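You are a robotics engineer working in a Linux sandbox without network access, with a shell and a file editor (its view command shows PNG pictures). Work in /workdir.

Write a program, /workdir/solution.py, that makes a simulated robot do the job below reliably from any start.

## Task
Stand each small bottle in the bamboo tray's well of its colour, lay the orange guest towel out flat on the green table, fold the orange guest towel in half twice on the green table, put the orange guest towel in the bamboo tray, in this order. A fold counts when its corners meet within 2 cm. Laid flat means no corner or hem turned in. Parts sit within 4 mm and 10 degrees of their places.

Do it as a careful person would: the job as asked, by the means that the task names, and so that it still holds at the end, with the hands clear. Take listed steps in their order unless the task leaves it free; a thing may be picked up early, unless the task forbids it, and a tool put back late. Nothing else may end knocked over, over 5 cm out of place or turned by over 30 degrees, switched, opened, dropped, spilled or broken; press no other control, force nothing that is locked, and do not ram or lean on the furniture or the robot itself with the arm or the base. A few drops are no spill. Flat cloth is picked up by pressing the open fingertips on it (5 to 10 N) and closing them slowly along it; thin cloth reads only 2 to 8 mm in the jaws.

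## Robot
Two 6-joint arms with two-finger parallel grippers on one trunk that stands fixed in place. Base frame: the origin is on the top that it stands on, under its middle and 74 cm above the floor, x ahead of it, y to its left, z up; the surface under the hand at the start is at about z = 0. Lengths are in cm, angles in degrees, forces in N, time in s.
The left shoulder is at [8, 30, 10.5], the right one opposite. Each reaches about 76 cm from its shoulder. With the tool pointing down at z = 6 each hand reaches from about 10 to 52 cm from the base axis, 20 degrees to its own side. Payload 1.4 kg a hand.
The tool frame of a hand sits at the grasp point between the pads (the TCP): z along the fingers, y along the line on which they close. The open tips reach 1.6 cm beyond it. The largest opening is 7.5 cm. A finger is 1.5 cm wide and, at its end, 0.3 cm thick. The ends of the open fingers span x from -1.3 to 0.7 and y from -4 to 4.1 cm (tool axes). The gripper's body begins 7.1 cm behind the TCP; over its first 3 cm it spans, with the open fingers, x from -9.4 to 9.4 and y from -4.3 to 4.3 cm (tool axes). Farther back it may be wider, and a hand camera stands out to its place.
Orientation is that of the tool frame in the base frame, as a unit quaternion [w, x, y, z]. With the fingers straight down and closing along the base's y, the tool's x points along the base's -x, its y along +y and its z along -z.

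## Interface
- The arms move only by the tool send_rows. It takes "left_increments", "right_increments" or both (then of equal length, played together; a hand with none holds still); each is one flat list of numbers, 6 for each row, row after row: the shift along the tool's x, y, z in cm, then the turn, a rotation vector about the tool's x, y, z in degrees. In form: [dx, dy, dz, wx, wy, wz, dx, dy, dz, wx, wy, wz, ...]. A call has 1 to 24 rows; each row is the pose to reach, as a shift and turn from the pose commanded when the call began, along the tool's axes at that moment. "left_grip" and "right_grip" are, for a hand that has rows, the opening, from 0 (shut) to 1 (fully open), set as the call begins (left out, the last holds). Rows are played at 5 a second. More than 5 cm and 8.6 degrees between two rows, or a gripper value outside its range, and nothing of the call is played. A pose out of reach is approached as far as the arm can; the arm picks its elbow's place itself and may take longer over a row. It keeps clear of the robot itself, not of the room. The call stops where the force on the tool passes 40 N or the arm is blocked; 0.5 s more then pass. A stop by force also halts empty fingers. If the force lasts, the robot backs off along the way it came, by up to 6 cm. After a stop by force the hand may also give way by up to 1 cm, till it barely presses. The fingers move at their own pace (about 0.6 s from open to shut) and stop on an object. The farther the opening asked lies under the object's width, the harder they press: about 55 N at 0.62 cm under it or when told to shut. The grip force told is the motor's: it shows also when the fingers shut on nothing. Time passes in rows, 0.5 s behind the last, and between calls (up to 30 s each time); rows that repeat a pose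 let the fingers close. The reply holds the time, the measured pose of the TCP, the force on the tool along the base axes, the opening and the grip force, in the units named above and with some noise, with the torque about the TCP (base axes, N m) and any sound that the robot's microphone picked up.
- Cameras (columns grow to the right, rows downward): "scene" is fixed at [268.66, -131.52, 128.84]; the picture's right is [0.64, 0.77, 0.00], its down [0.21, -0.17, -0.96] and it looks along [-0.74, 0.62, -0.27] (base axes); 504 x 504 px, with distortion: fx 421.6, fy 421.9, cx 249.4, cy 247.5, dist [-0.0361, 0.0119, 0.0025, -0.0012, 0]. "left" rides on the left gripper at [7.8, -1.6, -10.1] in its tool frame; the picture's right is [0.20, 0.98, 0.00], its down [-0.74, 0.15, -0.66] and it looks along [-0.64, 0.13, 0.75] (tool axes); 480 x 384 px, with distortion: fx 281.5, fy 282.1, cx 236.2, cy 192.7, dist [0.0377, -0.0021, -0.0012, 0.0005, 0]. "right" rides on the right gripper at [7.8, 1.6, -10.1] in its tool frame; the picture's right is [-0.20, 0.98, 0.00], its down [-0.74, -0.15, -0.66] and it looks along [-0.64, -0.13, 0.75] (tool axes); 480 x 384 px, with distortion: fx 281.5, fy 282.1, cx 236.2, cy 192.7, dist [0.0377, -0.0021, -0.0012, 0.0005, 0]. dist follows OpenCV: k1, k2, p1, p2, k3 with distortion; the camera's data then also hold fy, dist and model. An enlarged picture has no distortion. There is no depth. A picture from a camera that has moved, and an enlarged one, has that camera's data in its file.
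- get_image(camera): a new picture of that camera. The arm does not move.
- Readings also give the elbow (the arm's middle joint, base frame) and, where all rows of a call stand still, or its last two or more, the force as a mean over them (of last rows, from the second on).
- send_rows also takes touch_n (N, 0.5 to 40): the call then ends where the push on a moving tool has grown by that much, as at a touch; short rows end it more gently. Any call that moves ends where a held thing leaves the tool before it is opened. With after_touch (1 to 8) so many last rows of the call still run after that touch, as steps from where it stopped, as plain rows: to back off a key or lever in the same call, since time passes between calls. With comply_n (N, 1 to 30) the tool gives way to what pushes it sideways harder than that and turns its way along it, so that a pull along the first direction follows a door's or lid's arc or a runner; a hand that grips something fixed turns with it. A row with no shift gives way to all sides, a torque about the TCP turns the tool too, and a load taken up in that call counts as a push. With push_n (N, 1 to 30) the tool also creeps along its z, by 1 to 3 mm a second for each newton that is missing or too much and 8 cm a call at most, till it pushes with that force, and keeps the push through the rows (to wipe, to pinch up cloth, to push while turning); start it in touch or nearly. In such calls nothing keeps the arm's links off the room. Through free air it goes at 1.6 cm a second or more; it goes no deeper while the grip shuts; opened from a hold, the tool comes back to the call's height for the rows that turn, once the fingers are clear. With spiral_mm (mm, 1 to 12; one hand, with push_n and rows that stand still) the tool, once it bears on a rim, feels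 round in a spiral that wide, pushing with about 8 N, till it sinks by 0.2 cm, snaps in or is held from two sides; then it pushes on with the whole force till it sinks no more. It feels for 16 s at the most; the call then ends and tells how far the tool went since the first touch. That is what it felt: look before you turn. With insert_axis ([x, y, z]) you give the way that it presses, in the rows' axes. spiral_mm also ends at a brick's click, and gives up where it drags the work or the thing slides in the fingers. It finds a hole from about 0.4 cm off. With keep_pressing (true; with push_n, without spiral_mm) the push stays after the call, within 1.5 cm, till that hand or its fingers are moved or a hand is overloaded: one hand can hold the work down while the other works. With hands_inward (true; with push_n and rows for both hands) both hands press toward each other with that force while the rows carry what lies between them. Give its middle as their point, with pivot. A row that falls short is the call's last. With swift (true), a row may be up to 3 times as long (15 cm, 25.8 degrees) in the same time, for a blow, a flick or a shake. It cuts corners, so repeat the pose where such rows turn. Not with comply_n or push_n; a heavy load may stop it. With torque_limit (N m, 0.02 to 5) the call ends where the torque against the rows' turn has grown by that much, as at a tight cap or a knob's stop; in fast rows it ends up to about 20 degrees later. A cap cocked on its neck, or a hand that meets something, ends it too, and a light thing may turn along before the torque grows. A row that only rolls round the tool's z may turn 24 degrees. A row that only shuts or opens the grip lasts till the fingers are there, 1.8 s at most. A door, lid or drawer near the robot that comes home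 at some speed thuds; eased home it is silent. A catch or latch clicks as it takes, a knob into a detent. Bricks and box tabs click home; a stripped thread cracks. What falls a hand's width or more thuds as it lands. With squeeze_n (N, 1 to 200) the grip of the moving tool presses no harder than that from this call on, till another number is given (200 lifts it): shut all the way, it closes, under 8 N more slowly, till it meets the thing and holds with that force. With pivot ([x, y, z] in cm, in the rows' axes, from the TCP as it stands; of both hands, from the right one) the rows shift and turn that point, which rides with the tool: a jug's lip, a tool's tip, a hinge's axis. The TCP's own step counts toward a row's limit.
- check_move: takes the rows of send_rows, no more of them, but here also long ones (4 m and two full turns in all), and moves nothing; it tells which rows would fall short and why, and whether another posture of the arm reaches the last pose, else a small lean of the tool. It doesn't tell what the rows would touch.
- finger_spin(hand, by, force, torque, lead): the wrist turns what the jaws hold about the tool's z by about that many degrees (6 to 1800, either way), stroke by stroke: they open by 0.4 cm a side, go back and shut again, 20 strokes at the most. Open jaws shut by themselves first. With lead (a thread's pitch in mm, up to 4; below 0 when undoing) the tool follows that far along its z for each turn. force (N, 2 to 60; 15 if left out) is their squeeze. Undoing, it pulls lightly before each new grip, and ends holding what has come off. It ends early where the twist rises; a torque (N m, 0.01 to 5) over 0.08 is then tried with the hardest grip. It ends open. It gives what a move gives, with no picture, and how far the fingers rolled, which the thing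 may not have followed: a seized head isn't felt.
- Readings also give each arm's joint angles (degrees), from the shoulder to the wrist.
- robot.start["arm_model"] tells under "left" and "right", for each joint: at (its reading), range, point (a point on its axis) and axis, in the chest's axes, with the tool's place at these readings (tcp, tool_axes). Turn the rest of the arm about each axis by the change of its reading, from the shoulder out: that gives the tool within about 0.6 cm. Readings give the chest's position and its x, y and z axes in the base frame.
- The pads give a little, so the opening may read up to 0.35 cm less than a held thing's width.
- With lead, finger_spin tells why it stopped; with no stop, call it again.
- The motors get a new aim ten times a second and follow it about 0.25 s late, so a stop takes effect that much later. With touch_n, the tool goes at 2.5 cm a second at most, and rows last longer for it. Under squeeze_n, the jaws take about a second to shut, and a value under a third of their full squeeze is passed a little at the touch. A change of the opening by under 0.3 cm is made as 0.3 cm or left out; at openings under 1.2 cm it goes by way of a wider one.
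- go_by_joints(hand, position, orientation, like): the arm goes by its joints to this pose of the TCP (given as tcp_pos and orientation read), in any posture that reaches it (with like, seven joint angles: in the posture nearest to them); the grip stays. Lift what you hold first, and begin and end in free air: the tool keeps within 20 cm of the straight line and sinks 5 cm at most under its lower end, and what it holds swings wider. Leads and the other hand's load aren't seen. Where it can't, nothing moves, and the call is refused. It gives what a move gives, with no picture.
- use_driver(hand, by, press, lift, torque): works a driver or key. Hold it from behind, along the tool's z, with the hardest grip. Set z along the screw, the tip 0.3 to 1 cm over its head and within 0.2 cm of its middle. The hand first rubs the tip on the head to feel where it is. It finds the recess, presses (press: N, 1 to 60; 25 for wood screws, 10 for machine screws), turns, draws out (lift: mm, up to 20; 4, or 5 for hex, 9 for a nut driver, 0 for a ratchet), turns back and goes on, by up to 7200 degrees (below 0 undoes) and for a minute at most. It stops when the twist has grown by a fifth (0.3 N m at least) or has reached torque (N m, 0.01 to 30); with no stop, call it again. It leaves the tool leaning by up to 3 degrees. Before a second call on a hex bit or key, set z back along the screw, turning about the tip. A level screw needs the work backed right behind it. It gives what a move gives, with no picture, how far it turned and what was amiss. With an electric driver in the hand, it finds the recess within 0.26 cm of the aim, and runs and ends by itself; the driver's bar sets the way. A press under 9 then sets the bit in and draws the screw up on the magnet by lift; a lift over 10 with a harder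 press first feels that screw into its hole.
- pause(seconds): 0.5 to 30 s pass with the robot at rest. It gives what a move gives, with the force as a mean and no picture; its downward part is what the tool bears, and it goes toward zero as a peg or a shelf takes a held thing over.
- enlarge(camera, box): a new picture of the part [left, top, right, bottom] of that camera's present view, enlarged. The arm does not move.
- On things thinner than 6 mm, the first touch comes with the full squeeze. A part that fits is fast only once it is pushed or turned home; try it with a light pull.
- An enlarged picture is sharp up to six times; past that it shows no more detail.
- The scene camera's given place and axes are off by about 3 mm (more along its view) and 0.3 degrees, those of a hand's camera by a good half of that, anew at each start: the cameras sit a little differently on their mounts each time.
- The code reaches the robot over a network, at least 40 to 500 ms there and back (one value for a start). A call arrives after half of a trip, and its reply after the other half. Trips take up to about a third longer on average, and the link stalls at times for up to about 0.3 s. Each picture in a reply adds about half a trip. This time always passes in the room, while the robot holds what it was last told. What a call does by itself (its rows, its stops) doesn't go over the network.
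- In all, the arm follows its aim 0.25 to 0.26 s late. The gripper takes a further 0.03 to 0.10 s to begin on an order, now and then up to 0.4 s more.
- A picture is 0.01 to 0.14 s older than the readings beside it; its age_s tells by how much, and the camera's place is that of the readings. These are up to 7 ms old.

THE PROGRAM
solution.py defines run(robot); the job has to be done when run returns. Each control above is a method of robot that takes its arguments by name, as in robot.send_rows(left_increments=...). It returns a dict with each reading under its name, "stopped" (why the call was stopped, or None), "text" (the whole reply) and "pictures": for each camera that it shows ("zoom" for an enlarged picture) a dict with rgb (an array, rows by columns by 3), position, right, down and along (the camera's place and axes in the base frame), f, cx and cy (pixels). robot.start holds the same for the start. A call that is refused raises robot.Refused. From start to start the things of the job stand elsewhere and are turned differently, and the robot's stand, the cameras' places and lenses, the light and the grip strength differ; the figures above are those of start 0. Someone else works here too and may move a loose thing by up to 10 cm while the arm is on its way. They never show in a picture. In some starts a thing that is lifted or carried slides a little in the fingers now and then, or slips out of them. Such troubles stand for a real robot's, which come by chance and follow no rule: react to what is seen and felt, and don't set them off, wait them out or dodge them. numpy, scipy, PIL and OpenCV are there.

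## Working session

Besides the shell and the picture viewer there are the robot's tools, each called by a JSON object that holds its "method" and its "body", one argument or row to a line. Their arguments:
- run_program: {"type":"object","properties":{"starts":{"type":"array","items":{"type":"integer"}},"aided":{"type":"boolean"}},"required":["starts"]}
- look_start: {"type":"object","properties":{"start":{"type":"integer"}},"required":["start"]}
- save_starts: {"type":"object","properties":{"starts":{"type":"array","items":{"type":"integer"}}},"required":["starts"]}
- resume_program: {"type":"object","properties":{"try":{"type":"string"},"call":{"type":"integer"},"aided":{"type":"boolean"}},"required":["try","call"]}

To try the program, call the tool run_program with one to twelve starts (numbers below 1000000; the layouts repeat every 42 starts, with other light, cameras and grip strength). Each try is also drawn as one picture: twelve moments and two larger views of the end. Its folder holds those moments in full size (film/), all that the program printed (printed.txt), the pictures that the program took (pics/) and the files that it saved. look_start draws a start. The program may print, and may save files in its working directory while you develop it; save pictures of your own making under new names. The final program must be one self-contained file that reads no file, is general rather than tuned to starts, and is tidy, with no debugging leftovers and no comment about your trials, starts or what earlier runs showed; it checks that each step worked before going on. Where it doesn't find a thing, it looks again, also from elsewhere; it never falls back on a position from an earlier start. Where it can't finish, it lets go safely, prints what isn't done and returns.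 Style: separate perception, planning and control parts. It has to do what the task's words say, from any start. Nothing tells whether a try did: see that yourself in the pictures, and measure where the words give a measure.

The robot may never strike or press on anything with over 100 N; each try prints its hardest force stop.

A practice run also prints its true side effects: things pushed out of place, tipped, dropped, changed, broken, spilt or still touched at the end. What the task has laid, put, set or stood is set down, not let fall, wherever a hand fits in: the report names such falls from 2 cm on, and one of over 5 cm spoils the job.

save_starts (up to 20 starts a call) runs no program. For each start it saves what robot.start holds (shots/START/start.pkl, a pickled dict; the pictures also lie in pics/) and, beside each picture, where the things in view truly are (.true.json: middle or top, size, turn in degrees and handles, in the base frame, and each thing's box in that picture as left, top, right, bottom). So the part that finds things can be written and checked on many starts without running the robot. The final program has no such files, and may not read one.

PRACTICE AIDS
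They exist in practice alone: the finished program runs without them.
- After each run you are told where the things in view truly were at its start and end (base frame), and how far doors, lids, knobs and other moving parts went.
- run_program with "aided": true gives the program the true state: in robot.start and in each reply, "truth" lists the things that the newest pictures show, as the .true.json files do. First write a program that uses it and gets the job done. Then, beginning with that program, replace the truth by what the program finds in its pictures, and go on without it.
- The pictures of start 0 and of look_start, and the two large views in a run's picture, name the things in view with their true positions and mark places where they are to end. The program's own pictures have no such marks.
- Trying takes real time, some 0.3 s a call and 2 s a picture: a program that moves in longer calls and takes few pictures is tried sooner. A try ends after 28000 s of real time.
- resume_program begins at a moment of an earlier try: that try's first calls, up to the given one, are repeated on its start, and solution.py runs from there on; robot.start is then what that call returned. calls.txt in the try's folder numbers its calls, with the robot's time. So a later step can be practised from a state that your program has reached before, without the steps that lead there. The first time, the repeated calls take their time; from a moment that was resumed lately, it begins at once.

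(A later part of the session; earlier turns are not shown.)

{"method": "run_program", "body": {
  "starts": [1,3,8,14,17,26,32,39],
  "aided": true
}}

```text
start 1: the program ran to its end; ended at 587 s after 297 calls; force stops 0; side effects: none; picture: runs/045_start1/film.png
truly, at the start (base frame, cm): bamboo tray middle [37.5, 28.3, 1.3], turned 102.0 degrees; small hand cream bottle middle [42.3, -31.2, 4.3], turned 75.0 degrees; small bath foam bottle middle [49.6, -39.6, 4.3], turned 75.0 degrees; small shower gel bottle middle [48.3, -32.8, 4.3], turned 75.0 degrees; small sun lotion bottle middle [37.7, -36.3, 4.3], turned 75.0 degrees; small pillow mist bottle middle [43.7, -38.0, 4.3], turned 75.0 degrees; orange guest towel middle [40.5, -7.4, 2.0], its own corners [[37.7, -16.3, 0.3], [45.3, -4.3, 0.3], [49.2, 0.9, 2.8], [32.4, -15.0, 0.3]], 27% lying open; green table top [28.0, -5.0, 0.0], turned 90.0 degrees; bamboo tray top [40.2, 28.8, 0.6], turned 102.0 degrees; small grey tray middle [44.5, -35.0, 0.7], turned 75.0 degrees
truly, at the end (base frame, cm): bamboo tray middle [37.5, 28.3, 1.3], turned 102.0 degrees; small hand cream bottle middle [42.3, -31.2, 4.3], turned 75.0 degrees; small bath foam bottle middle [49.6, -39.6, 4.3], turned 75.0 degrees; small shower gel bottle middle [48.3, -32.8, 4.3], turned 75.0 degrees; small sun lotion bottle middle [37.7, -36.3, 4.3], turned 75.0 degrees; small pillow mist bottle middle [43.7, -38.0, 4.3], turned 75.0 degrees; orange guest towel middle [34.7, -6.0, 0.6], its own corners [[44.0, -20.1, 0.3], [43.6, -20.7, 0.9], [45.3, 6.7, 1.4], [45.7, 7.1, 1.1]], 52% lying open; green table top [28.0, -5.0, 0.0], turned 90.0 degrees; bamboo tray top [40.2, 28.8, 0.6], turned 102.0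 degrees; small grey tray middle [44.5, -35.0, 0.7], turned 75.0 degrees
site [36.  -2.5] 0
  c2+1 c3+1 w 0.33 0.42 span 31.5 n98 t171 S0>0 0.79 sz [33.3 26.7] rag 4.3
  c2+1 c1+0 w 0.24 0.26 span 26.3 n138 t244 S0>1 1.0 sz [43.8 27.2] rag 0.7
  fold side 1 pull 9.4 near r [ 0.5 -0.1][0.1 0. ]w 0.26 0.35 [-10.4   0.1][-10.1  -0.7] n164 t301 S1>2 0.52 sz [21.5 28.2] rag 0.8 yaw -4 C [[11.2, -13.5, 0.3], [10.9, -14.1, 0.9], [11.0, 13.8, 1.1], [10.7, 13.3, 1.4]] d 0.7
  fold side 1 pull 0.0 near r Trying again: the towel is not where it was.
 n188 t349 S2>2 0.52 sz [21.4 28. ] rag 0.7 yaw -3 C [[0.0, 0.0, 0.3], [-0.4, -0.6, 0.9], [0.1, 27.3, 1.1], [-0.3, 26.8, 1.4]] d 27.9
  fold side 1 pull 0.0 near r Trying again: the towel is not where it was.
 n212 t400 S2>2 0.52 sz [21.3 27.7] rag 0.8 yaw -3 C [[0.0, 0.0, 0.3], [-0.4, -0.6, 0.9], [0.1, 27.3, 1.1], [-0.3, 26.8, 1.4]] d 27.9
  fold side 1 pull 0.0 near r Trying again: the towel is not where it was.
 n233 t448 S2>2 0.52 sz [21.4 28.4] rag 1.2 yaw -4 C [[0.0, 0.0, 0.3], [-0.4, -0.6, 0.9], [-0.4, 27.2, 1.1], [-0.8, 26.8, 1.4]] d 27.9
  fold side 1 pull 0.0 near r Trying again: the towel is not where it was.
 n254 t495 S2>2 0.52 sz [21.3 27.9] rag 0.8 yaw -4 C [[0.0, 0.0, 0.3], [-0.4, -0.6, 0.9], [-0.1, 27.3, 1.1], [-0.4, 26.8, 1.4]] d 27.9
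  fold side 1 pull 0.0 near r Trying again: the towel is not where it was.
 n275 t541 S2>2 0.52 sz [21.3 27.8] rag 0.8 yaw -3 C [[0.0, 0.0, 0.3], [-0.4, -0.6, 0.9], [0.1, 27.3, 1.1], [-0.3, 26.8, 1.4]] d 27.9
  fold side 1 pull 0.0 near r Trying again: the towel is not where it was.
 n296 t587 S2>2 0.52 sz [21.4 27.6] rag 0.9 yaw -4 C [[0.0, 0.0, 0.3], [-0.4, -0.6, 0.9], [-0.1, 27.3, 1.1], [-0.4, 26.8, 1.4]] d 27.9
FAILED 297 Setback('the towel does not come to lie as it should') ['run:2340', 'run:1987']

start 3: the program ran to its end; ended at 594 s after 299 calls; force stops 0; side effects: none; picture: runs/045_start3/film.png
truly, at the start (base frame, cm): bamboo tray middle [42.1, 35.1, 1.3], turned 85.0 degrees; small hand cream bottle middle [33.5, -27.5, 4.3], turned 100.0 degrees; small bath foam bottle middle [43.7, -32.1, 4.3], turned 100.0 degrees; small shower gel bottle middle [39.6, -26.5, 4.3], turned 100.0 degrees; small sun lotion bottle middle [31.5, -34.2, 4.3], turned 100.0 degrees; small pillow mist bottle middle [37.6, -33.1, 4.3], turned 100.0 degrees; orange guest towel middle [40.5, 2.6, 2.0], its own corners [[37.7, -6.3, 0.3], [45.3, 5.7, 0.3], [49.2, 10.9, 2.8], [32.4, -5.0, 0.3]], 27% lying open; bamboo tray top [44.8, 34.9, 0.6], turned 85.0 degrees; small grey tray middle [37.1, -30.1, 0.7], turned 100.0 degrees; rosehip tea tin middle [25.4, 36.0, -26.6], turned 90.0 degrees; sugar lumps carton middle [25.4, 43.9, -25.0], turned 90.0 degrees
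truly, at the end (base frame, cm): bamboo tray middle [42.1, 35.1, 1.3], turned 85.0 degrees; small hand cream bottle middle [33.5, -27.5, 4.3], turned 100.0 degrees; small bath foam bottle middle [43.7, -32.1, 4.3], turned 100.0 degrees; small shower gel bottle middle [39.6, -26.5, 4.3], turned 100.0 degrees; small sun lotion bottle middle [31.5, -34.2, 4.3], turned 100.0 degrees; small pillow mist bottle middle [37.6, -33.1, 4.3], turned 100.0 degrees; orange guest towel middle [34.4, -0.1, 0.6], its own corners [[46.0, -12.8, 0.3], [45.0, -14.1, 1.5], [43.8, 13.0, 1.2], [43.9, 14.8, 1.0]], 53% lying open; green table top [28.0, 5.0, 0.0], turned 90.0 degrees; bamboo tray top [44.8, 34.9, 0.6], turned 85.0 degrees; small grey tray middle [37.1, -30.1, 0.7], turned 100.0 degrees; sugar lumps carton middle [25.4, 43.9, -25.0], turned 90.0 degrees
site [36.5  0. ] 0
  c2+5 c3+3 w 0.42 0.3 span 31.7Trying again: a hand with the towel was stopped on its way.
 n95 t175 S0>0 0.63 sz [43.  15.1] rag 3.6
  c0+1 c1+16 Trying again: the left arm was stopped on its way.
 n111 t211 S0>0 0.63 sz [43.2 15.1] rag 3.7
  c2+10 c1+1 w 0.36 0.24 span 15.3 n143 t279 S0>0 0.59 sz [34.5 20.2] rag 2.3
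  c3+4 c0+1 w 0.33 0.3 span 19.0 n175 t347 S0>0 0.78 sz [34.8 27.3] rag 1.3
  c2+1 c1+1 w 0.24 0.27 span 26.9 n216 t431 S0>1 1.0 sz [43.7 27.4] rag 0.4
  fold side 1 pull 13.4 near l [ 0.2 -0.3][0.3 0.1]w 0.27 0.24 [-14.7   0. ][-14.1  -0.9] n245 t505 S1>2 0.53 sz [21.2 28.4] rag 0.9 yaw 3 C [[11.7, -13.1, 0.3], [10.7, -14.3, 1.5], [10.9, 14.6, 1.0], [10.7, 12.8, 1.2]] d 1.8
  fold side 1 pull 0.0 near r [-0.1 -0.2]Trying again: the towel is not to be seen.
 n267 t546 S2>2 0.53 sz [21.2 28.4] rag 0.8 yaw 3 C [[0.0, 0.0, 0.3], [-0.8, 27.7, 1.0], [-1.0, 25.9, 1.2], [-1.1, -1.3, 1.5]] d 28.9
  fold side 1 pull 0.0 near l Trying again: the hands can't get at the towel.
 n281 t568 S2>2 0.53 sz [21.3 28.1] rag 0.9 yaw 2 C [[0.0, 0.0, 0.3], [-0.9, 27.7, 1.0], [-1.1, 25.9, 1.2], [-1.1, -1.3, 1.5]] d 28.9
  fold side 1 pull 0.0 near l Trying again: the hands can't get at the towel.
 n298 t594 S2>2 0.53 sz [21.1 28.2] rag 0.9 yaw 3 C [[0.0, 0.0, 0.3], [-0.8, 27.7, 1.0], [-0.9, 25.9, 1.2], [-1.1, -1.2, 1.5]] d 28.9
FAILED 299 Setback('the towel does not come to lie as it should') ['run:2340', 'run:1987']

start 8: the program ran to its end; ended at 689 s after 285 calls; force stops 0; side effects: none; picture: runs/045_start8/film.png
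truly, at the start (base frame, cm): bamboo tray middle [33.5, 27.9, 1.3], turned 91.0 degrees; small hand cream bottle middle [39.2, -31.8, 4.3], turned 106.0 degrees; small bath foam bottle middle [49.9, -35.2, 4.3], turned 106.0 degrees; small shower gel bottle middle [45.2, -30.1, 4.3], turned 106.0 degrees; small sun lotion bottle middle [38.0, -38.6, 4.3], turned 106.0 degrees; small pillow mist bottle middle [43.9, -36.9, 4.3], turned 106.0 degrees; orange guest towel middle [40.5, -7.4, 2.0], its own corners [[37.7, -16.3, 0.3], [45.3, -4.3, 0.3], [49.2, 0.9, 2.8], [32.4, -15.0, 0.3]], 27% lying open; green table top [28.0, -5.0, 0.0], turned 90.0 degrees; bamboo tray top [36.2, 27.9, 0.6], turned 91.0 degrees; small grey tray middle [43.1, -33.9, 0.7], turned 106.0 degrees
truly, at the end (base frame, cm): bamboo tray middle [33.5, 27.9, 1.3], turned 91.0 degrees; small hand cream bottle middle [39.2, -31.8, 4.3], turned 106.0 degrees; small bath foam bottle middle [49.9, -35.2, 4.3], turned 106.0 degrees; small shower gel bottle middle [45.2, -30.1, 4.3], turned 106.0 degrees; small sun lotion bottle middle [38.0, -38.6, 4.3], turned 106.0 degrees; small pillow mist bottle middle [43.9, -36.9, 4.3], turned 106.0 degrees; orange guest towel middle [33.3, 1.2, 0.7], its own corners [[43.0, -11.8, 0.3], [44.1, -11.1, 0.7], [43.8, 14.9, 2.0], [42.1, 15.7, 0.9]], 49% lying open; green table top [28.0, -5.0, 0.0], turned 90.0 degrees; bamboo tray top [36.2, 27.9, 0.6], turned 91.0 degrees; small grey tray middle [43.1, -33.9, 0.7], turned 106.0 degrees
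site [36.  -1.5] 0
  c2+1 c3+1 w 0.24 0.42 span 31.6 n91 t200 S0>0 0.78 sz [34.7 25.4] rag 4.4
  c2+1 c1+2 w 0.3 0.27 span 24.2 n127 t284 S0>1 1.0 sz [43.3 27.8] rag 0.7
  fold side -1 pull 12.4 near l [ 0.3 -0.5][0.  0.1]w 0.33 0.27 [-14.6   0.8][-15.5   0.4] n152 t357 S1>2 0.49 sz [21.2 27. ] rag 1.4 yaw 2 C [[9.3, -13.7, 0.3], [10.5, -13.0, 0.7], [9.2, 13.8, 0.9], [10.9, 13.0, 2.0]] d 1.9
  fold side -1 pull 0.0 near l Trying again: the towel is not where it was.
 n176 t413 S2>2 0.49 sz [21.1 27.1] rag 1.0 yaw 2 C [[0.0, 0.0, 0.3], [1.1, 0.7, 0.7], [0.1, 27.5, 0.9], [1.8, 26.7, 2.0]] d 27.5
  fold side -1 pull 0.0 near l Trying again: the towel is not where it was.
 n197 t465 S2>2 0.49 sz [21.2 26.9] rag 1.0 yaw 2 C [[0.0, 0.0, 0.3], [1.1, 0.7, 0.7], [-0.0, 27.5, 0.9], [1.7, 26.7, 2.0]] d 27.5
  fold side -1 pull 0.0 near l Trying again: the towel is not to be seen.
 n218 t518 S2>2 0.49 sz [21.3 27.2] rag 1.0 yaw 1 C [[0.0, 0.0, 0.3], [1.1, 0.7, 0.7], [-0.4, 27.5, 0.9], [1.3, 26.7, 2.0]] d 27.5
  fold side -1 pull 0.0 near l Trying again: the towel is not to be seen.
 n239 t573 S2>2 0.49 sz [21.3 27.1] rag 1.3 yaw 2 C [[0.0, 0.0, 0.3], [1.1, 0.7, 0.7], [-0.1, 27.5, 0.9], [1.6, 26.7, 2.0]] d 27.5
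  fold side -1 pull 0.0 near l Trying again: the towel is not to be seen.
 n263 t634 S2>2 0.49 sz [21.3 27. ] rag 1.1 yaw 1 C [[0.0, 0.0, 0.3], [1.1, 0.7, 0.7], [-0.3, 27.5, 0.9], [1.4, 26.7, 2.0]] d 27.5
  fold side -1 pull 0.0 near l Trying again: the towel is not where it was.
 n284 t688 S2>0 0.49 sz [21.4 26.8] rag 1.1 yaw 1 C [[0.0, 0.0, 0.3], [1.1, 0.7, 0.7], [-0.3, 27.5, 0.9], [1.4, 26.7, 2.0]] d 27.5
FAILED 285 Setback('the towel does not come to lie as it should') ['run:2340', 'run:1987']

start 14: the program ran to its end; ended at 859 s after 392 calls; force stops 0; side effects: none; picture: runs/045_start14/film.png
truly, at the start (base frame, cm): bamboo tray middle [41.9, 22.9, 1.3], turned 91.0 degrees; small hand cream bottle middle [38.6, -32.3, 4.3], turned 72.0 degrees; small bath foam bottle middle [45.5, -41.1, 4.3], turned 72.0 degrees; small shower gel bottle middle [44.5, -34.2, 4.3], turned 72.0 degrees; small sun lotion bottle middle [33.7, -37.2, 4.3], turned 72.0 degrees; small pillow mist bottle middle [39.6, -39.1, 4.3], turned 72.0 degrees; orange guest towel middle [40.5, -7.4, 2.0], its own corners [[37.7, -16.3, 0.3], [45.3, -4.3, 0.3], [49.2, 0.9, 2.8], [32.4, -15.0, 0.3]], 27% lying open; green table top [28.0, -5.0, 0.0], turned 90.0 degrees; bamboo tray top [44.6, 23.0, 0.6], turned 91.0 degrees; small grey tray middle [40.6, -36.2, 0.7], turned 72.0 degrees
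truly, at the end (base frame, cm): bamboo tray middle [41.8, 23.1, 1.3], turned 90.0 degrees; small hand cream bottle middle [38.6, -32.3, 4.3], turned 72.0 degrees; small bath foam bottle middle [45.5, -41.1, 4.3], turned 72.0 degrees; small shower gel bottle middle [44.5, -34.2, 4.3], turned 72.0 degrees; small sun lotion bottle middle [33.7, -37.2, 4.3], turned 72.0 degrees; small pillow mist bottle middle [39.6, -39.1, 4.3], turned 72.0 degrees; orange guest towel middle [21.2, -5.1, 1.6], its own corners [[24.7, -19.3, 0.3], [26.0, -18.1, 0.6], [23.8, 9.5, 0.7], [23.2, 8.3, 0.3]], 21% lying open; green table top [28.0, -5.0, 0.0], turned 90.0 degrees; bamboo tray top [44.5, 23.1, 0.6], turned 90.0 degrees; small grey tray middle [40.6, -36.2, 0.7], turned 72.0 degrees
site [37.5 -4.5] 0
  c2+1 c3+1 w 0.35 0.43 span 31.5 n89 t176 S0>0 0.84 sz [38.5 23.3] rag 5.7
  c3+1 c0+4 w 0.23 0.27 span 21.9 n126 t267 S0>0 0.76 sz [31.9 28. ] rag 2.2
  c3+11 c0+10 w 0.51 0.55 span 26.8 n167 t356 S0>0 0.69 sz [29.7 27.8] rag 2.7
  c3+12 c0+10 w 0.43 0.51 span 25.8 n206 t441 S0>0 0.44 sz [18.1 27.6] rag 3.5
  c2+1 c1+1 w 0.27 0.31 span 25.6 n249 t540 S0>1 1.0 sz [43.2 27.5] rag 0.6
  fold side 1 pull 11.9 near r [ 0.1 -0.1][0.1 0.2]w 0.31 0.23 [-13.7   1.4][-11.1   0.8] n280 t612 S1>0 0.52 sz [21.5 27.9] rag 5.0 yaw -1 C [[11.3, -13.6, 0.3], [10.2, -13.7, 1.0], [10.3, 14.1, 0.4], [10.6, 12.5, 2.2]] d 1.6
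  c3+21 c1+21 w 0.43 0.43 span 26.4 n318 t694 S0>0 0.27 sz [10.3 28.6] rag 1.1
  c2+1 c1+1 w 0.31 0.39 span 26.9 n356 t777 S0>0 0.57 sz [25. 28.] rag 0.8
  c2+17 c1+17 w 0.43 0.47 span 25.6 n392 t859 S0>0 0.21 sz [ 7.5 29. ] rag 1.4
FAILED 392 Setback('the towel does not come to lie as it should') ['run:2340', 'run:1987']

start 17: the program ran to its end; ended at 715 s after 370 calls; force stops 0; side effects: none; picture: runs/045_start17/film.png
truly, at the start (base frame, cm): bamboo tray middle [39.7, 30.5, 1.3], turned 91.0 degrees; small hand cream bottle middle [39.3, -33.1, 4.3], turned 93.0 degrees; small bath foam bottle middle [48.9, -38.8, 4.3], turned 93.0 degrees; small shower gel bottle middle [45.5, -32.8, 4.3], turned 93.0 degrees; small sun lotion bottle middle [36.5, -39.5, 4.3], turned 93.0 degrees; small pillow mist bottle middle [42.7, -39.1, 4.3], turned 93.0 degrees; orange guest towel middle [40.5, -2.4, 2.0], its own corners [[37.7, -11.3, 0.3], [45.3, 0.7, 0.3], [49.2, 5.9, 2.8], [32.4, -10.0, 0.3]], 27% lying open; green table top [28.0, 0.0, 0.0], turned 90.0 degrees; bamboo tray top [42.4, 30.6, 0.6], turned 91.0 degrees; small grey tray middle [42.6, -36.0, 0.7], turned 93.0 degrees
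truly, at the end (base frame, cm): bamboo tray middle [39.7, 30.5, 1.3], turned 91.0 degrees; small hand cream bottle middle [39.3, -33.1, 4.3], turned 93.0 degrees; small bath foam bottle middle [48.9, -38.8, 4.3], turned 93.0 degrees; small shower gel bottle middle [45.5, -32.8, 4.3], turned 93.0 degrees; small sun lotion bottle middle [36.5, -39.5, 4.3], turned 93.0 degrees; small pillow mist bottle middle [42.7, -39.1, 4.3], turned 93.0 degrees; orange guest towel middle [30.1, 0.2, 0.5], its own corners [[49.6, 14.2, 0.4], [23.1, 13.3, 1.4], [22.6, -14.0, 1.0], [49.8, -13.5, 0.3]], 79% lying open; green table top [28.0, 0.0, 0.0], turned 90.0 degrees; bamboo tray top [42.4, 30.6, 0.6], turned 91.0 degrees; small grey tray middle [42.6, -36.0, 0.7], turned 93.0 degrees
site [35.  0.] 0
  c2+1 c3+1 w 0.0 0.4 Trying again: the pinch did not take the towel.
 n74 t146 S0>0 0.27 sz [11.6 23.5] rag 4.3
  c2+4 c0+6 w 0.31 0.0 Trying again: the pinch did not take the towel.
 n98 t188 S0>0 0.28 sz [10.7 24.3] rag 3.4
  c1+10 c0+4 w 0.7 0.46 span 31.6 n145 t271 S0>0 0.42 sz [41.4 13.1] rag 2.3
  c2+10 c1+1 w 0.0 0.44 Trying again: the pinch did not take the towel.
 n166 t311 S0>0 0.47 sz [42.3 12.3] rag 1.8
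  c2+10 c0+1 w 0.44 0.26 span 31.5 n215 t408 S0>0 0.42 sz [31.6 19. ] rag 7.4
  c1+4 c3+1 w 0.35 0.22 span 31.5 n262 t496 S0>0 0.49 sz [38.4 15.4] rag 7.5
  c1+1 c2+5 w 0.24 0.29 span 16.1Trying again: there is no way to lay the towel down.
 n290 t558 S0>0 0.58 sz [29.4 19.2] rag 5.3
  c1+1 c2+1 w 0.26 0.37 span 23.7 n330 t634 S0>0 0.99 sz [41.3 27. ] rag 3.3
  c1+1 c2+1 w 0.24 0.26 span 26.3 n370 t714 S0>0 0.79 sz [33.3 28.3] rag 2.9
FAILED 370 Setback('the towel does not come to lie as it should') ['run:2340', 'run:1987']

start 26: the program ran to its end; ended at 658 s after 341 calls; force stops 0; side effects: none; picture: runs/045_start26/film.png
truly, at the start (base frame, cm): bamboo tray middle [36.6, 25.8, 1.3], turned 94.0 degrees; small hand cream bottle middle [32.5, -37.8, 4.3], turned 89.0 degrees; small bath foam bottle middle [41.7, -44.1, 4.3], turned 89.0 degrees; small shower gel bottle middle [38.7, -37.8, 4.3], turned 89.0 degrees; small sun lotion bottle middle [29.3, -43.9, 4.3], turned 89.0 degrees; small pillow mist bottle middle [35.5, -44.0, 4.3], turned 89.0 degrees; orange guest towel middle [35.5, -12.4, 2.0], its own corners [[32.7, -21.3, 0.3], [40.3, -9.3, 0.3], [44.2, -4.1, 2.8], [27.4, -20.0, 0.3]], 27% lying open; green table top [23.0, -10.0, 0.0], turned 90.0 degrees; bamboo tray top [39.3, 26.0, 0.6], turned 94.0 degrees; small grey tray middle [35.5, -40.9, 0.7], turned 89.0 degrees
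truly, at the end (base frame, cm): bamboo tray middle [36.6, 25.8, 1.3], turned 94.0 degrees; small hand cream bottle middle [32.5, -37.8, 4.3], turned 89.0 degrees; small bath foam bottle middle [41.7, -44.1, 4.3], turned 89.0 degrees; small shower gel bottle middle [38.7, -37.8, 4.3], turned 89.0 degrees; small sun lotion bottle middle [29.3, -43.9, 4.3], turned 89.0 degrees; small pillow mist bottle middle [35.5, -44.0, 4.3], turned 89.0 degrees; orange guest towel middle [35.3, -3.0, 0.6], its own corners [[43.1, -18.2, 0.6], [44.6, -16.6, 1.0], [46.7, 10.0, 0.9], [47.4, 8.7, 0.7]], 52% lying open; green table top [23.0, -10.0, 0.0], turned 90.0 degrees; bamboo tray top [39.3, 26.0, 0.6], turned 94.0 degrees; small grey tray middle [35.5, -40.9, 0.7], turned 89.0 degrees
site [33.5 -1.5] 0
  c2+6 c3+1 w 0.55 0.4 span 31.6 n90 t161 S0>0 0.69 sz [39.5 19. ] rag 5.9
  c2+6 c1+1 w 0.51 0.25 span 20.5 n128 t234 S0>0 0.76 sz [33.4 24.5] rag 3.0
  c3+1 c0+1 w 0.29 0.4 span 25.8 n169 t313 S0>0 1.0 sz [43.6 27.5] rag 2.4
  c3+0 c0+2 w 0.25 0.25 span 26.9 n210 t395 S0>0 0.76 sz [32.9 27.7] rag 1.4
  c2+2 c1+1 w 0.4 0.29 span 25.7 n251 t474 S0>1 1.0 sz [43.2 27. ] rag 1.1
  fold side -1 pull 9.3 near r [-0.1 -0.2][0.1 0.1]w 0.32 0.29 [-8.7  0.4][-10.1  -0.5] n275 t530 S1>2 0.52 sz [21.5 28.3] rag 1.1 yaw -5 C [[9.5, -14.7, 0.6], [10.8, -13.0, 1.0], [11.3, 12.5, 0.7], [10.5, 13.7, 0.9]] d 2.2
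  fold side -1 pull 0.0 near l [-0.1  0.5]Trying again: the towel is not to be seen.
 n297 t574 S2>2 0.52 sz [20.7 28.2] rag 1.3 yaw -7 C [[0.0, 0.0, 0.6], [0.9, 27.2, 0.7], [0.1, 28.4, 0.9], [1.3, 1.8, 1.0]] d 28.4
  fold side -1 pull 0.0 near l Trying again: the towel is not where it was.
 n318 t616 S2>2 0.52 sz [21.3 27.2] rag 1.5 yaw -5 C [[0.0, 0.0, 0.6], [1.8, 27.2, 0.7], [1.0, 28.4, 0.9], [1.3, 1.7, 1.0]] d 28.4
  fold side -1 pull 0.0 near l [-0.1  0.1]Trying again: the towel is not to be seen.
 n340 t658 S2>2 0.52 sz [20.9 27.8] rag 1.3 yaw -6 C [[0.0, 0.0, 0.6], [1.3, 27.2, 0.7], [0.4, 28.4, 0.9], [1.3, 1.8, 1.0]] d 28.4
FAILED 341 Setback('the towel does not come to lie as it should') ['run:2340', 'run:1987']

start 32: the program ran to its end; ended at 797 s after 412 calls; force stops 0; side effects: none; picture: runs/045_start32/film.png
truly, at the start (base frame, cm): bamboo tray middle [28.9, 11.1, 1.3], turned 83.0 degrees; small hand cream bottle middle [41.3, -43.8, 4.3], turned 66.0 degrees; small bath foam bottle middle [47.2, -53.2, 4.3], turned 66.0 degrees; small shower gel bottle middle [46.9, -46.3, 4.3], turned 66.0 degrees; small sun lotion bottle middle [35.9, -48.1, 4.3], turned 66.0 degrees; small pillow mist bottle middle [41.5, -50.7, 4.3], turned 66.0 degrees; orange guest towel middle [40.5, -17.4, 2.0], its own corners [[37.7, -26.3, 0.3], [45.3, -14.3, 0.3], [49.2, -9.1, 2.8], [32.4, -25.0, 0.3]], 27% lying open; green table top [28.0, -15.0, 0.0], turned 90.0 degrees; bamboo tray top [31.6, 10.7, 0.6], turned 83.0 degrees; small grey tray middle [42.8, -47.9, 0.7], turned 66.0 degrees
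truly, at the end (base frame, cm): bamboo tray middle [28.9, 11.1, 1.3], turned 83.0 degrees; small hand cream bottle middle [41.3, -43.8, 4.3], turned 66.0 degrees; small bath foam bottle middle [47.2, -53.2, 4.3], turned 66.0 degrees; small shower gel bottle middle [46.9, -46.3, 4.3], turned 66.0 degrees; small sun lotion bottle middle [35.9, -48.1, 4.3], turned 66.0 degrees; small pillow mist bottle middle [41.5, -50.7, 4.3], turned 66.0 degrees; orange guest towel middle [32.2, -15.1, 1.3], its own corners [[26.6, -8.2, 0.8], [39.6, -10.3, 0.8], [31.6, -35.5, 0.3], [40.7, -5.4, 1.1]], 38% lying open; green table top [28.0, -15.0, 0.0], turned 90.0 degrees; bamboo tray top [31.6, 10.7, 0.6], turned 83.0 degrees; small grey tray middle [42.8, -47.9, 0.7], turned 66.0 degrees
site [ 38.  -17.5] 6
  c2+2 c3+1 w 0.24 0.4 span 31.5 n91 t184 S0>0 0.8 sz [41.5 22.4] rag 3.4
  c1+1 c2+4 w 0.25 0.51 span 17.8 n140 t267 S0>0 0.75 sz [34.2 24.8] rag 3.5
  c0+1 c3+2 w 0.24 0.3 span 25.6 n179 t345 S0>0 0.99 sz [43.6 26.7] rag 1.0
  c1+1 c2+2 w 0.25 0.26 span 24.2 n215 t414 S0>0 0.8 sz [34.8 27.6] rag 0.7
  c0+1 c3+2 w 0.16 0.3 STOPPED 224 stopped in row 4 (left hand): the held thing left the tool; the commanded pose is now the 
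Trying again: the pinch did not take the towel.
 n239 t460 S0>0 0.78 sz [34.2 27.6] rag 0.7
  c1+9 c2+9 w 0.53 0.32 span 25.4 n287 t554 S0>0 0.78 sz [34.  27.8] rag 1.0
  c1+9 c2+7 w 0.58 0.43 span 23.0 n331 t633 S0>0 0.54 sz [23.8 28. ] rag 1.6
  c1+10 c2+8 w 0.0 0.0 Trying again: the pinch did not take the towel.
 n352 t677 S0>0 0.55 sz [24.5 27.9] rag 1.6
  c1+8 c2+9 w 0.4 0.32 span 30.6STOPPED 387 stopped in row 5 (left hand): the arm was blocked (arm near the other arm); the commanded 
Trying again: a hand with the towel was stopped on its way.
 n412 t797 S0>0 0.38 sz [12.5 28.2] rag 4.9
FAILED 412 Setback('the towel does not come to lie as it should') ['run:2340', 'run:1987']

start 39: the program ran to its end; ended at 834 s after 407 calls; force stops 0; side effects: none; picture: runs/045_start39/film.png
truly, at the start (base frame, cm): bamboo tray middle [24.2, 58.1, 1.3], turned 78.0 degrees; small hand cream bottle middle [28.0, -8.3, 4.3], turned 107.0 degrees; small bath foam bottle middle [38.7, -11.5, 4.3], turned 107.0 degrees; small shower gel bottle middle [33.9, -6.5, 4.3], turned 107.0 degrees; small sun lotion bottle middle [26.8, -15.1, 4.3], turned 107.0 degrees; small pillow mist bottle middle [32.7, -13.3, 4.3], turned 107.0 degrees; orange guest towel middle [35.5, 17.6, 2.0], its own corners [[32.7, 8.7, 0.3], [40.3, 20.7, 0.3], [44.2, 25.9, 2.8], [27.4, 10.0, 0.3]], 27% lying open; green table top [23.0, 20.0, 0.0], turned 90.0 degrees; bamboo tray top [26.8, 57.5, 0.6], turned 78.0 degrees; small grey tray middle [31.8, -10.3, 0.7], turned 107.0 degrees
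truly, at the end (base frame, cm): bamboo tray middle [24.2, 58.1, 1.3], turned 78.0 degrees; small hand cream bottle middle [28.0, -8.3, 4.3], turned 107.0 degrees; small bath foam bottle middle [38.7, -11.5, 4.3], turned 107.0 degrees; small shower gel bottle middle [33.9, -6.5, 4.3], turned 107.0 degrees; small sun lotion bottle middle [26.8, -15.1, 4.3], turned 107.0 degrees; small pillow mist bottle middle [32.7, -13.3, 4.3], turned 107.0 degrees; orange guest towel middle [30.2, 13.4, 0.6], its own corners [[45.5, 5.8, 1.1], [45.9, 6.0, 0.6], [32.7, 30.1, 0.3], [33.3, 29.3, 2.1]], 51% lying open; green table top [23.0, 20.0, 0.0], turned 90.0 degrees; bamboo tray top [26.8, 57.5, 0.6], turned 78.0 degrees; small grey tray middle [31.8, -10.3, 0.7], turned 107.0 degrees
site [30.5 13.5] 24
  c2+1 c3+6 w 0.46 0.28 span 30.7 n89 t155 S0>0 0.72 sz [39.4 21.1] rag 3.9
  c2+1 c1+0 w 0.36 0.23 span 24.9Trying again: the towel has slipped from the fingers.
 n128 t233 S0>0 0.98 sz [42.3 26.9] rag 1.4
  c2+1 c1+2 w 0.28 0.28 span 25.5Trying again: a hand with the towel was stopped on its way.
 n181 t339 S0>0 1.0 sz [42.8 26.8] rag 5.2
  c2+2 c1+2 w 0.34 0.32 span 22.6 n227 t431 S0>0 0.97 sz [40.7 26.8] rag 1.4
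  c2+2 c1+2 w 0.28 0.35 span 25.2 n267 t533 S0>0 0.67 sz [28.5 26.9] rag 2.4
  c3+2 c0+1 w 0.28 0.22 span 25.4Trying again: a hand with the towel was stopped on its way.
 n312 t627 S0>0 1.0 sz [43.  27.5] rag 6.8
  c3+2 c0+1 w 0.36 0.28 span 25.3 n361 t722 S0>1 1.0 sz [43.2 27.1] rag 1.2
  fold side 1 pull 11.3 near l [-0.2  0.2][-0.4  0.1]w 0.3 0.28 [-12.3  -5. ][-10.5  -5.1] n386 t791 S1>2 0.51 sz [21.5 27.8] rag 0.8 yaw 27 C [[11.3, -13.6, 0.6], [10.8, -13.6, 1.1], [10.4, 13.9, 0.3], [10.5, 12.9, 2.1]] d 1.0
  fold side 1 pull 0.0 near r Trying again: the towel is not where it was.
 n406 t834 S2>2 0.51 sz [21.3 27.7] rag 0.7 yaw 26 C [[0.0, 0.0, 0.3], [1.4, -27.4, 0.6], [0.9, -27.4, 1.1], [0.2, -1.0, 2.1]] d 27.5
FAILED 407 Setback('the towel does not come to lie as it should') ['run:2340', 'run:1987']
```

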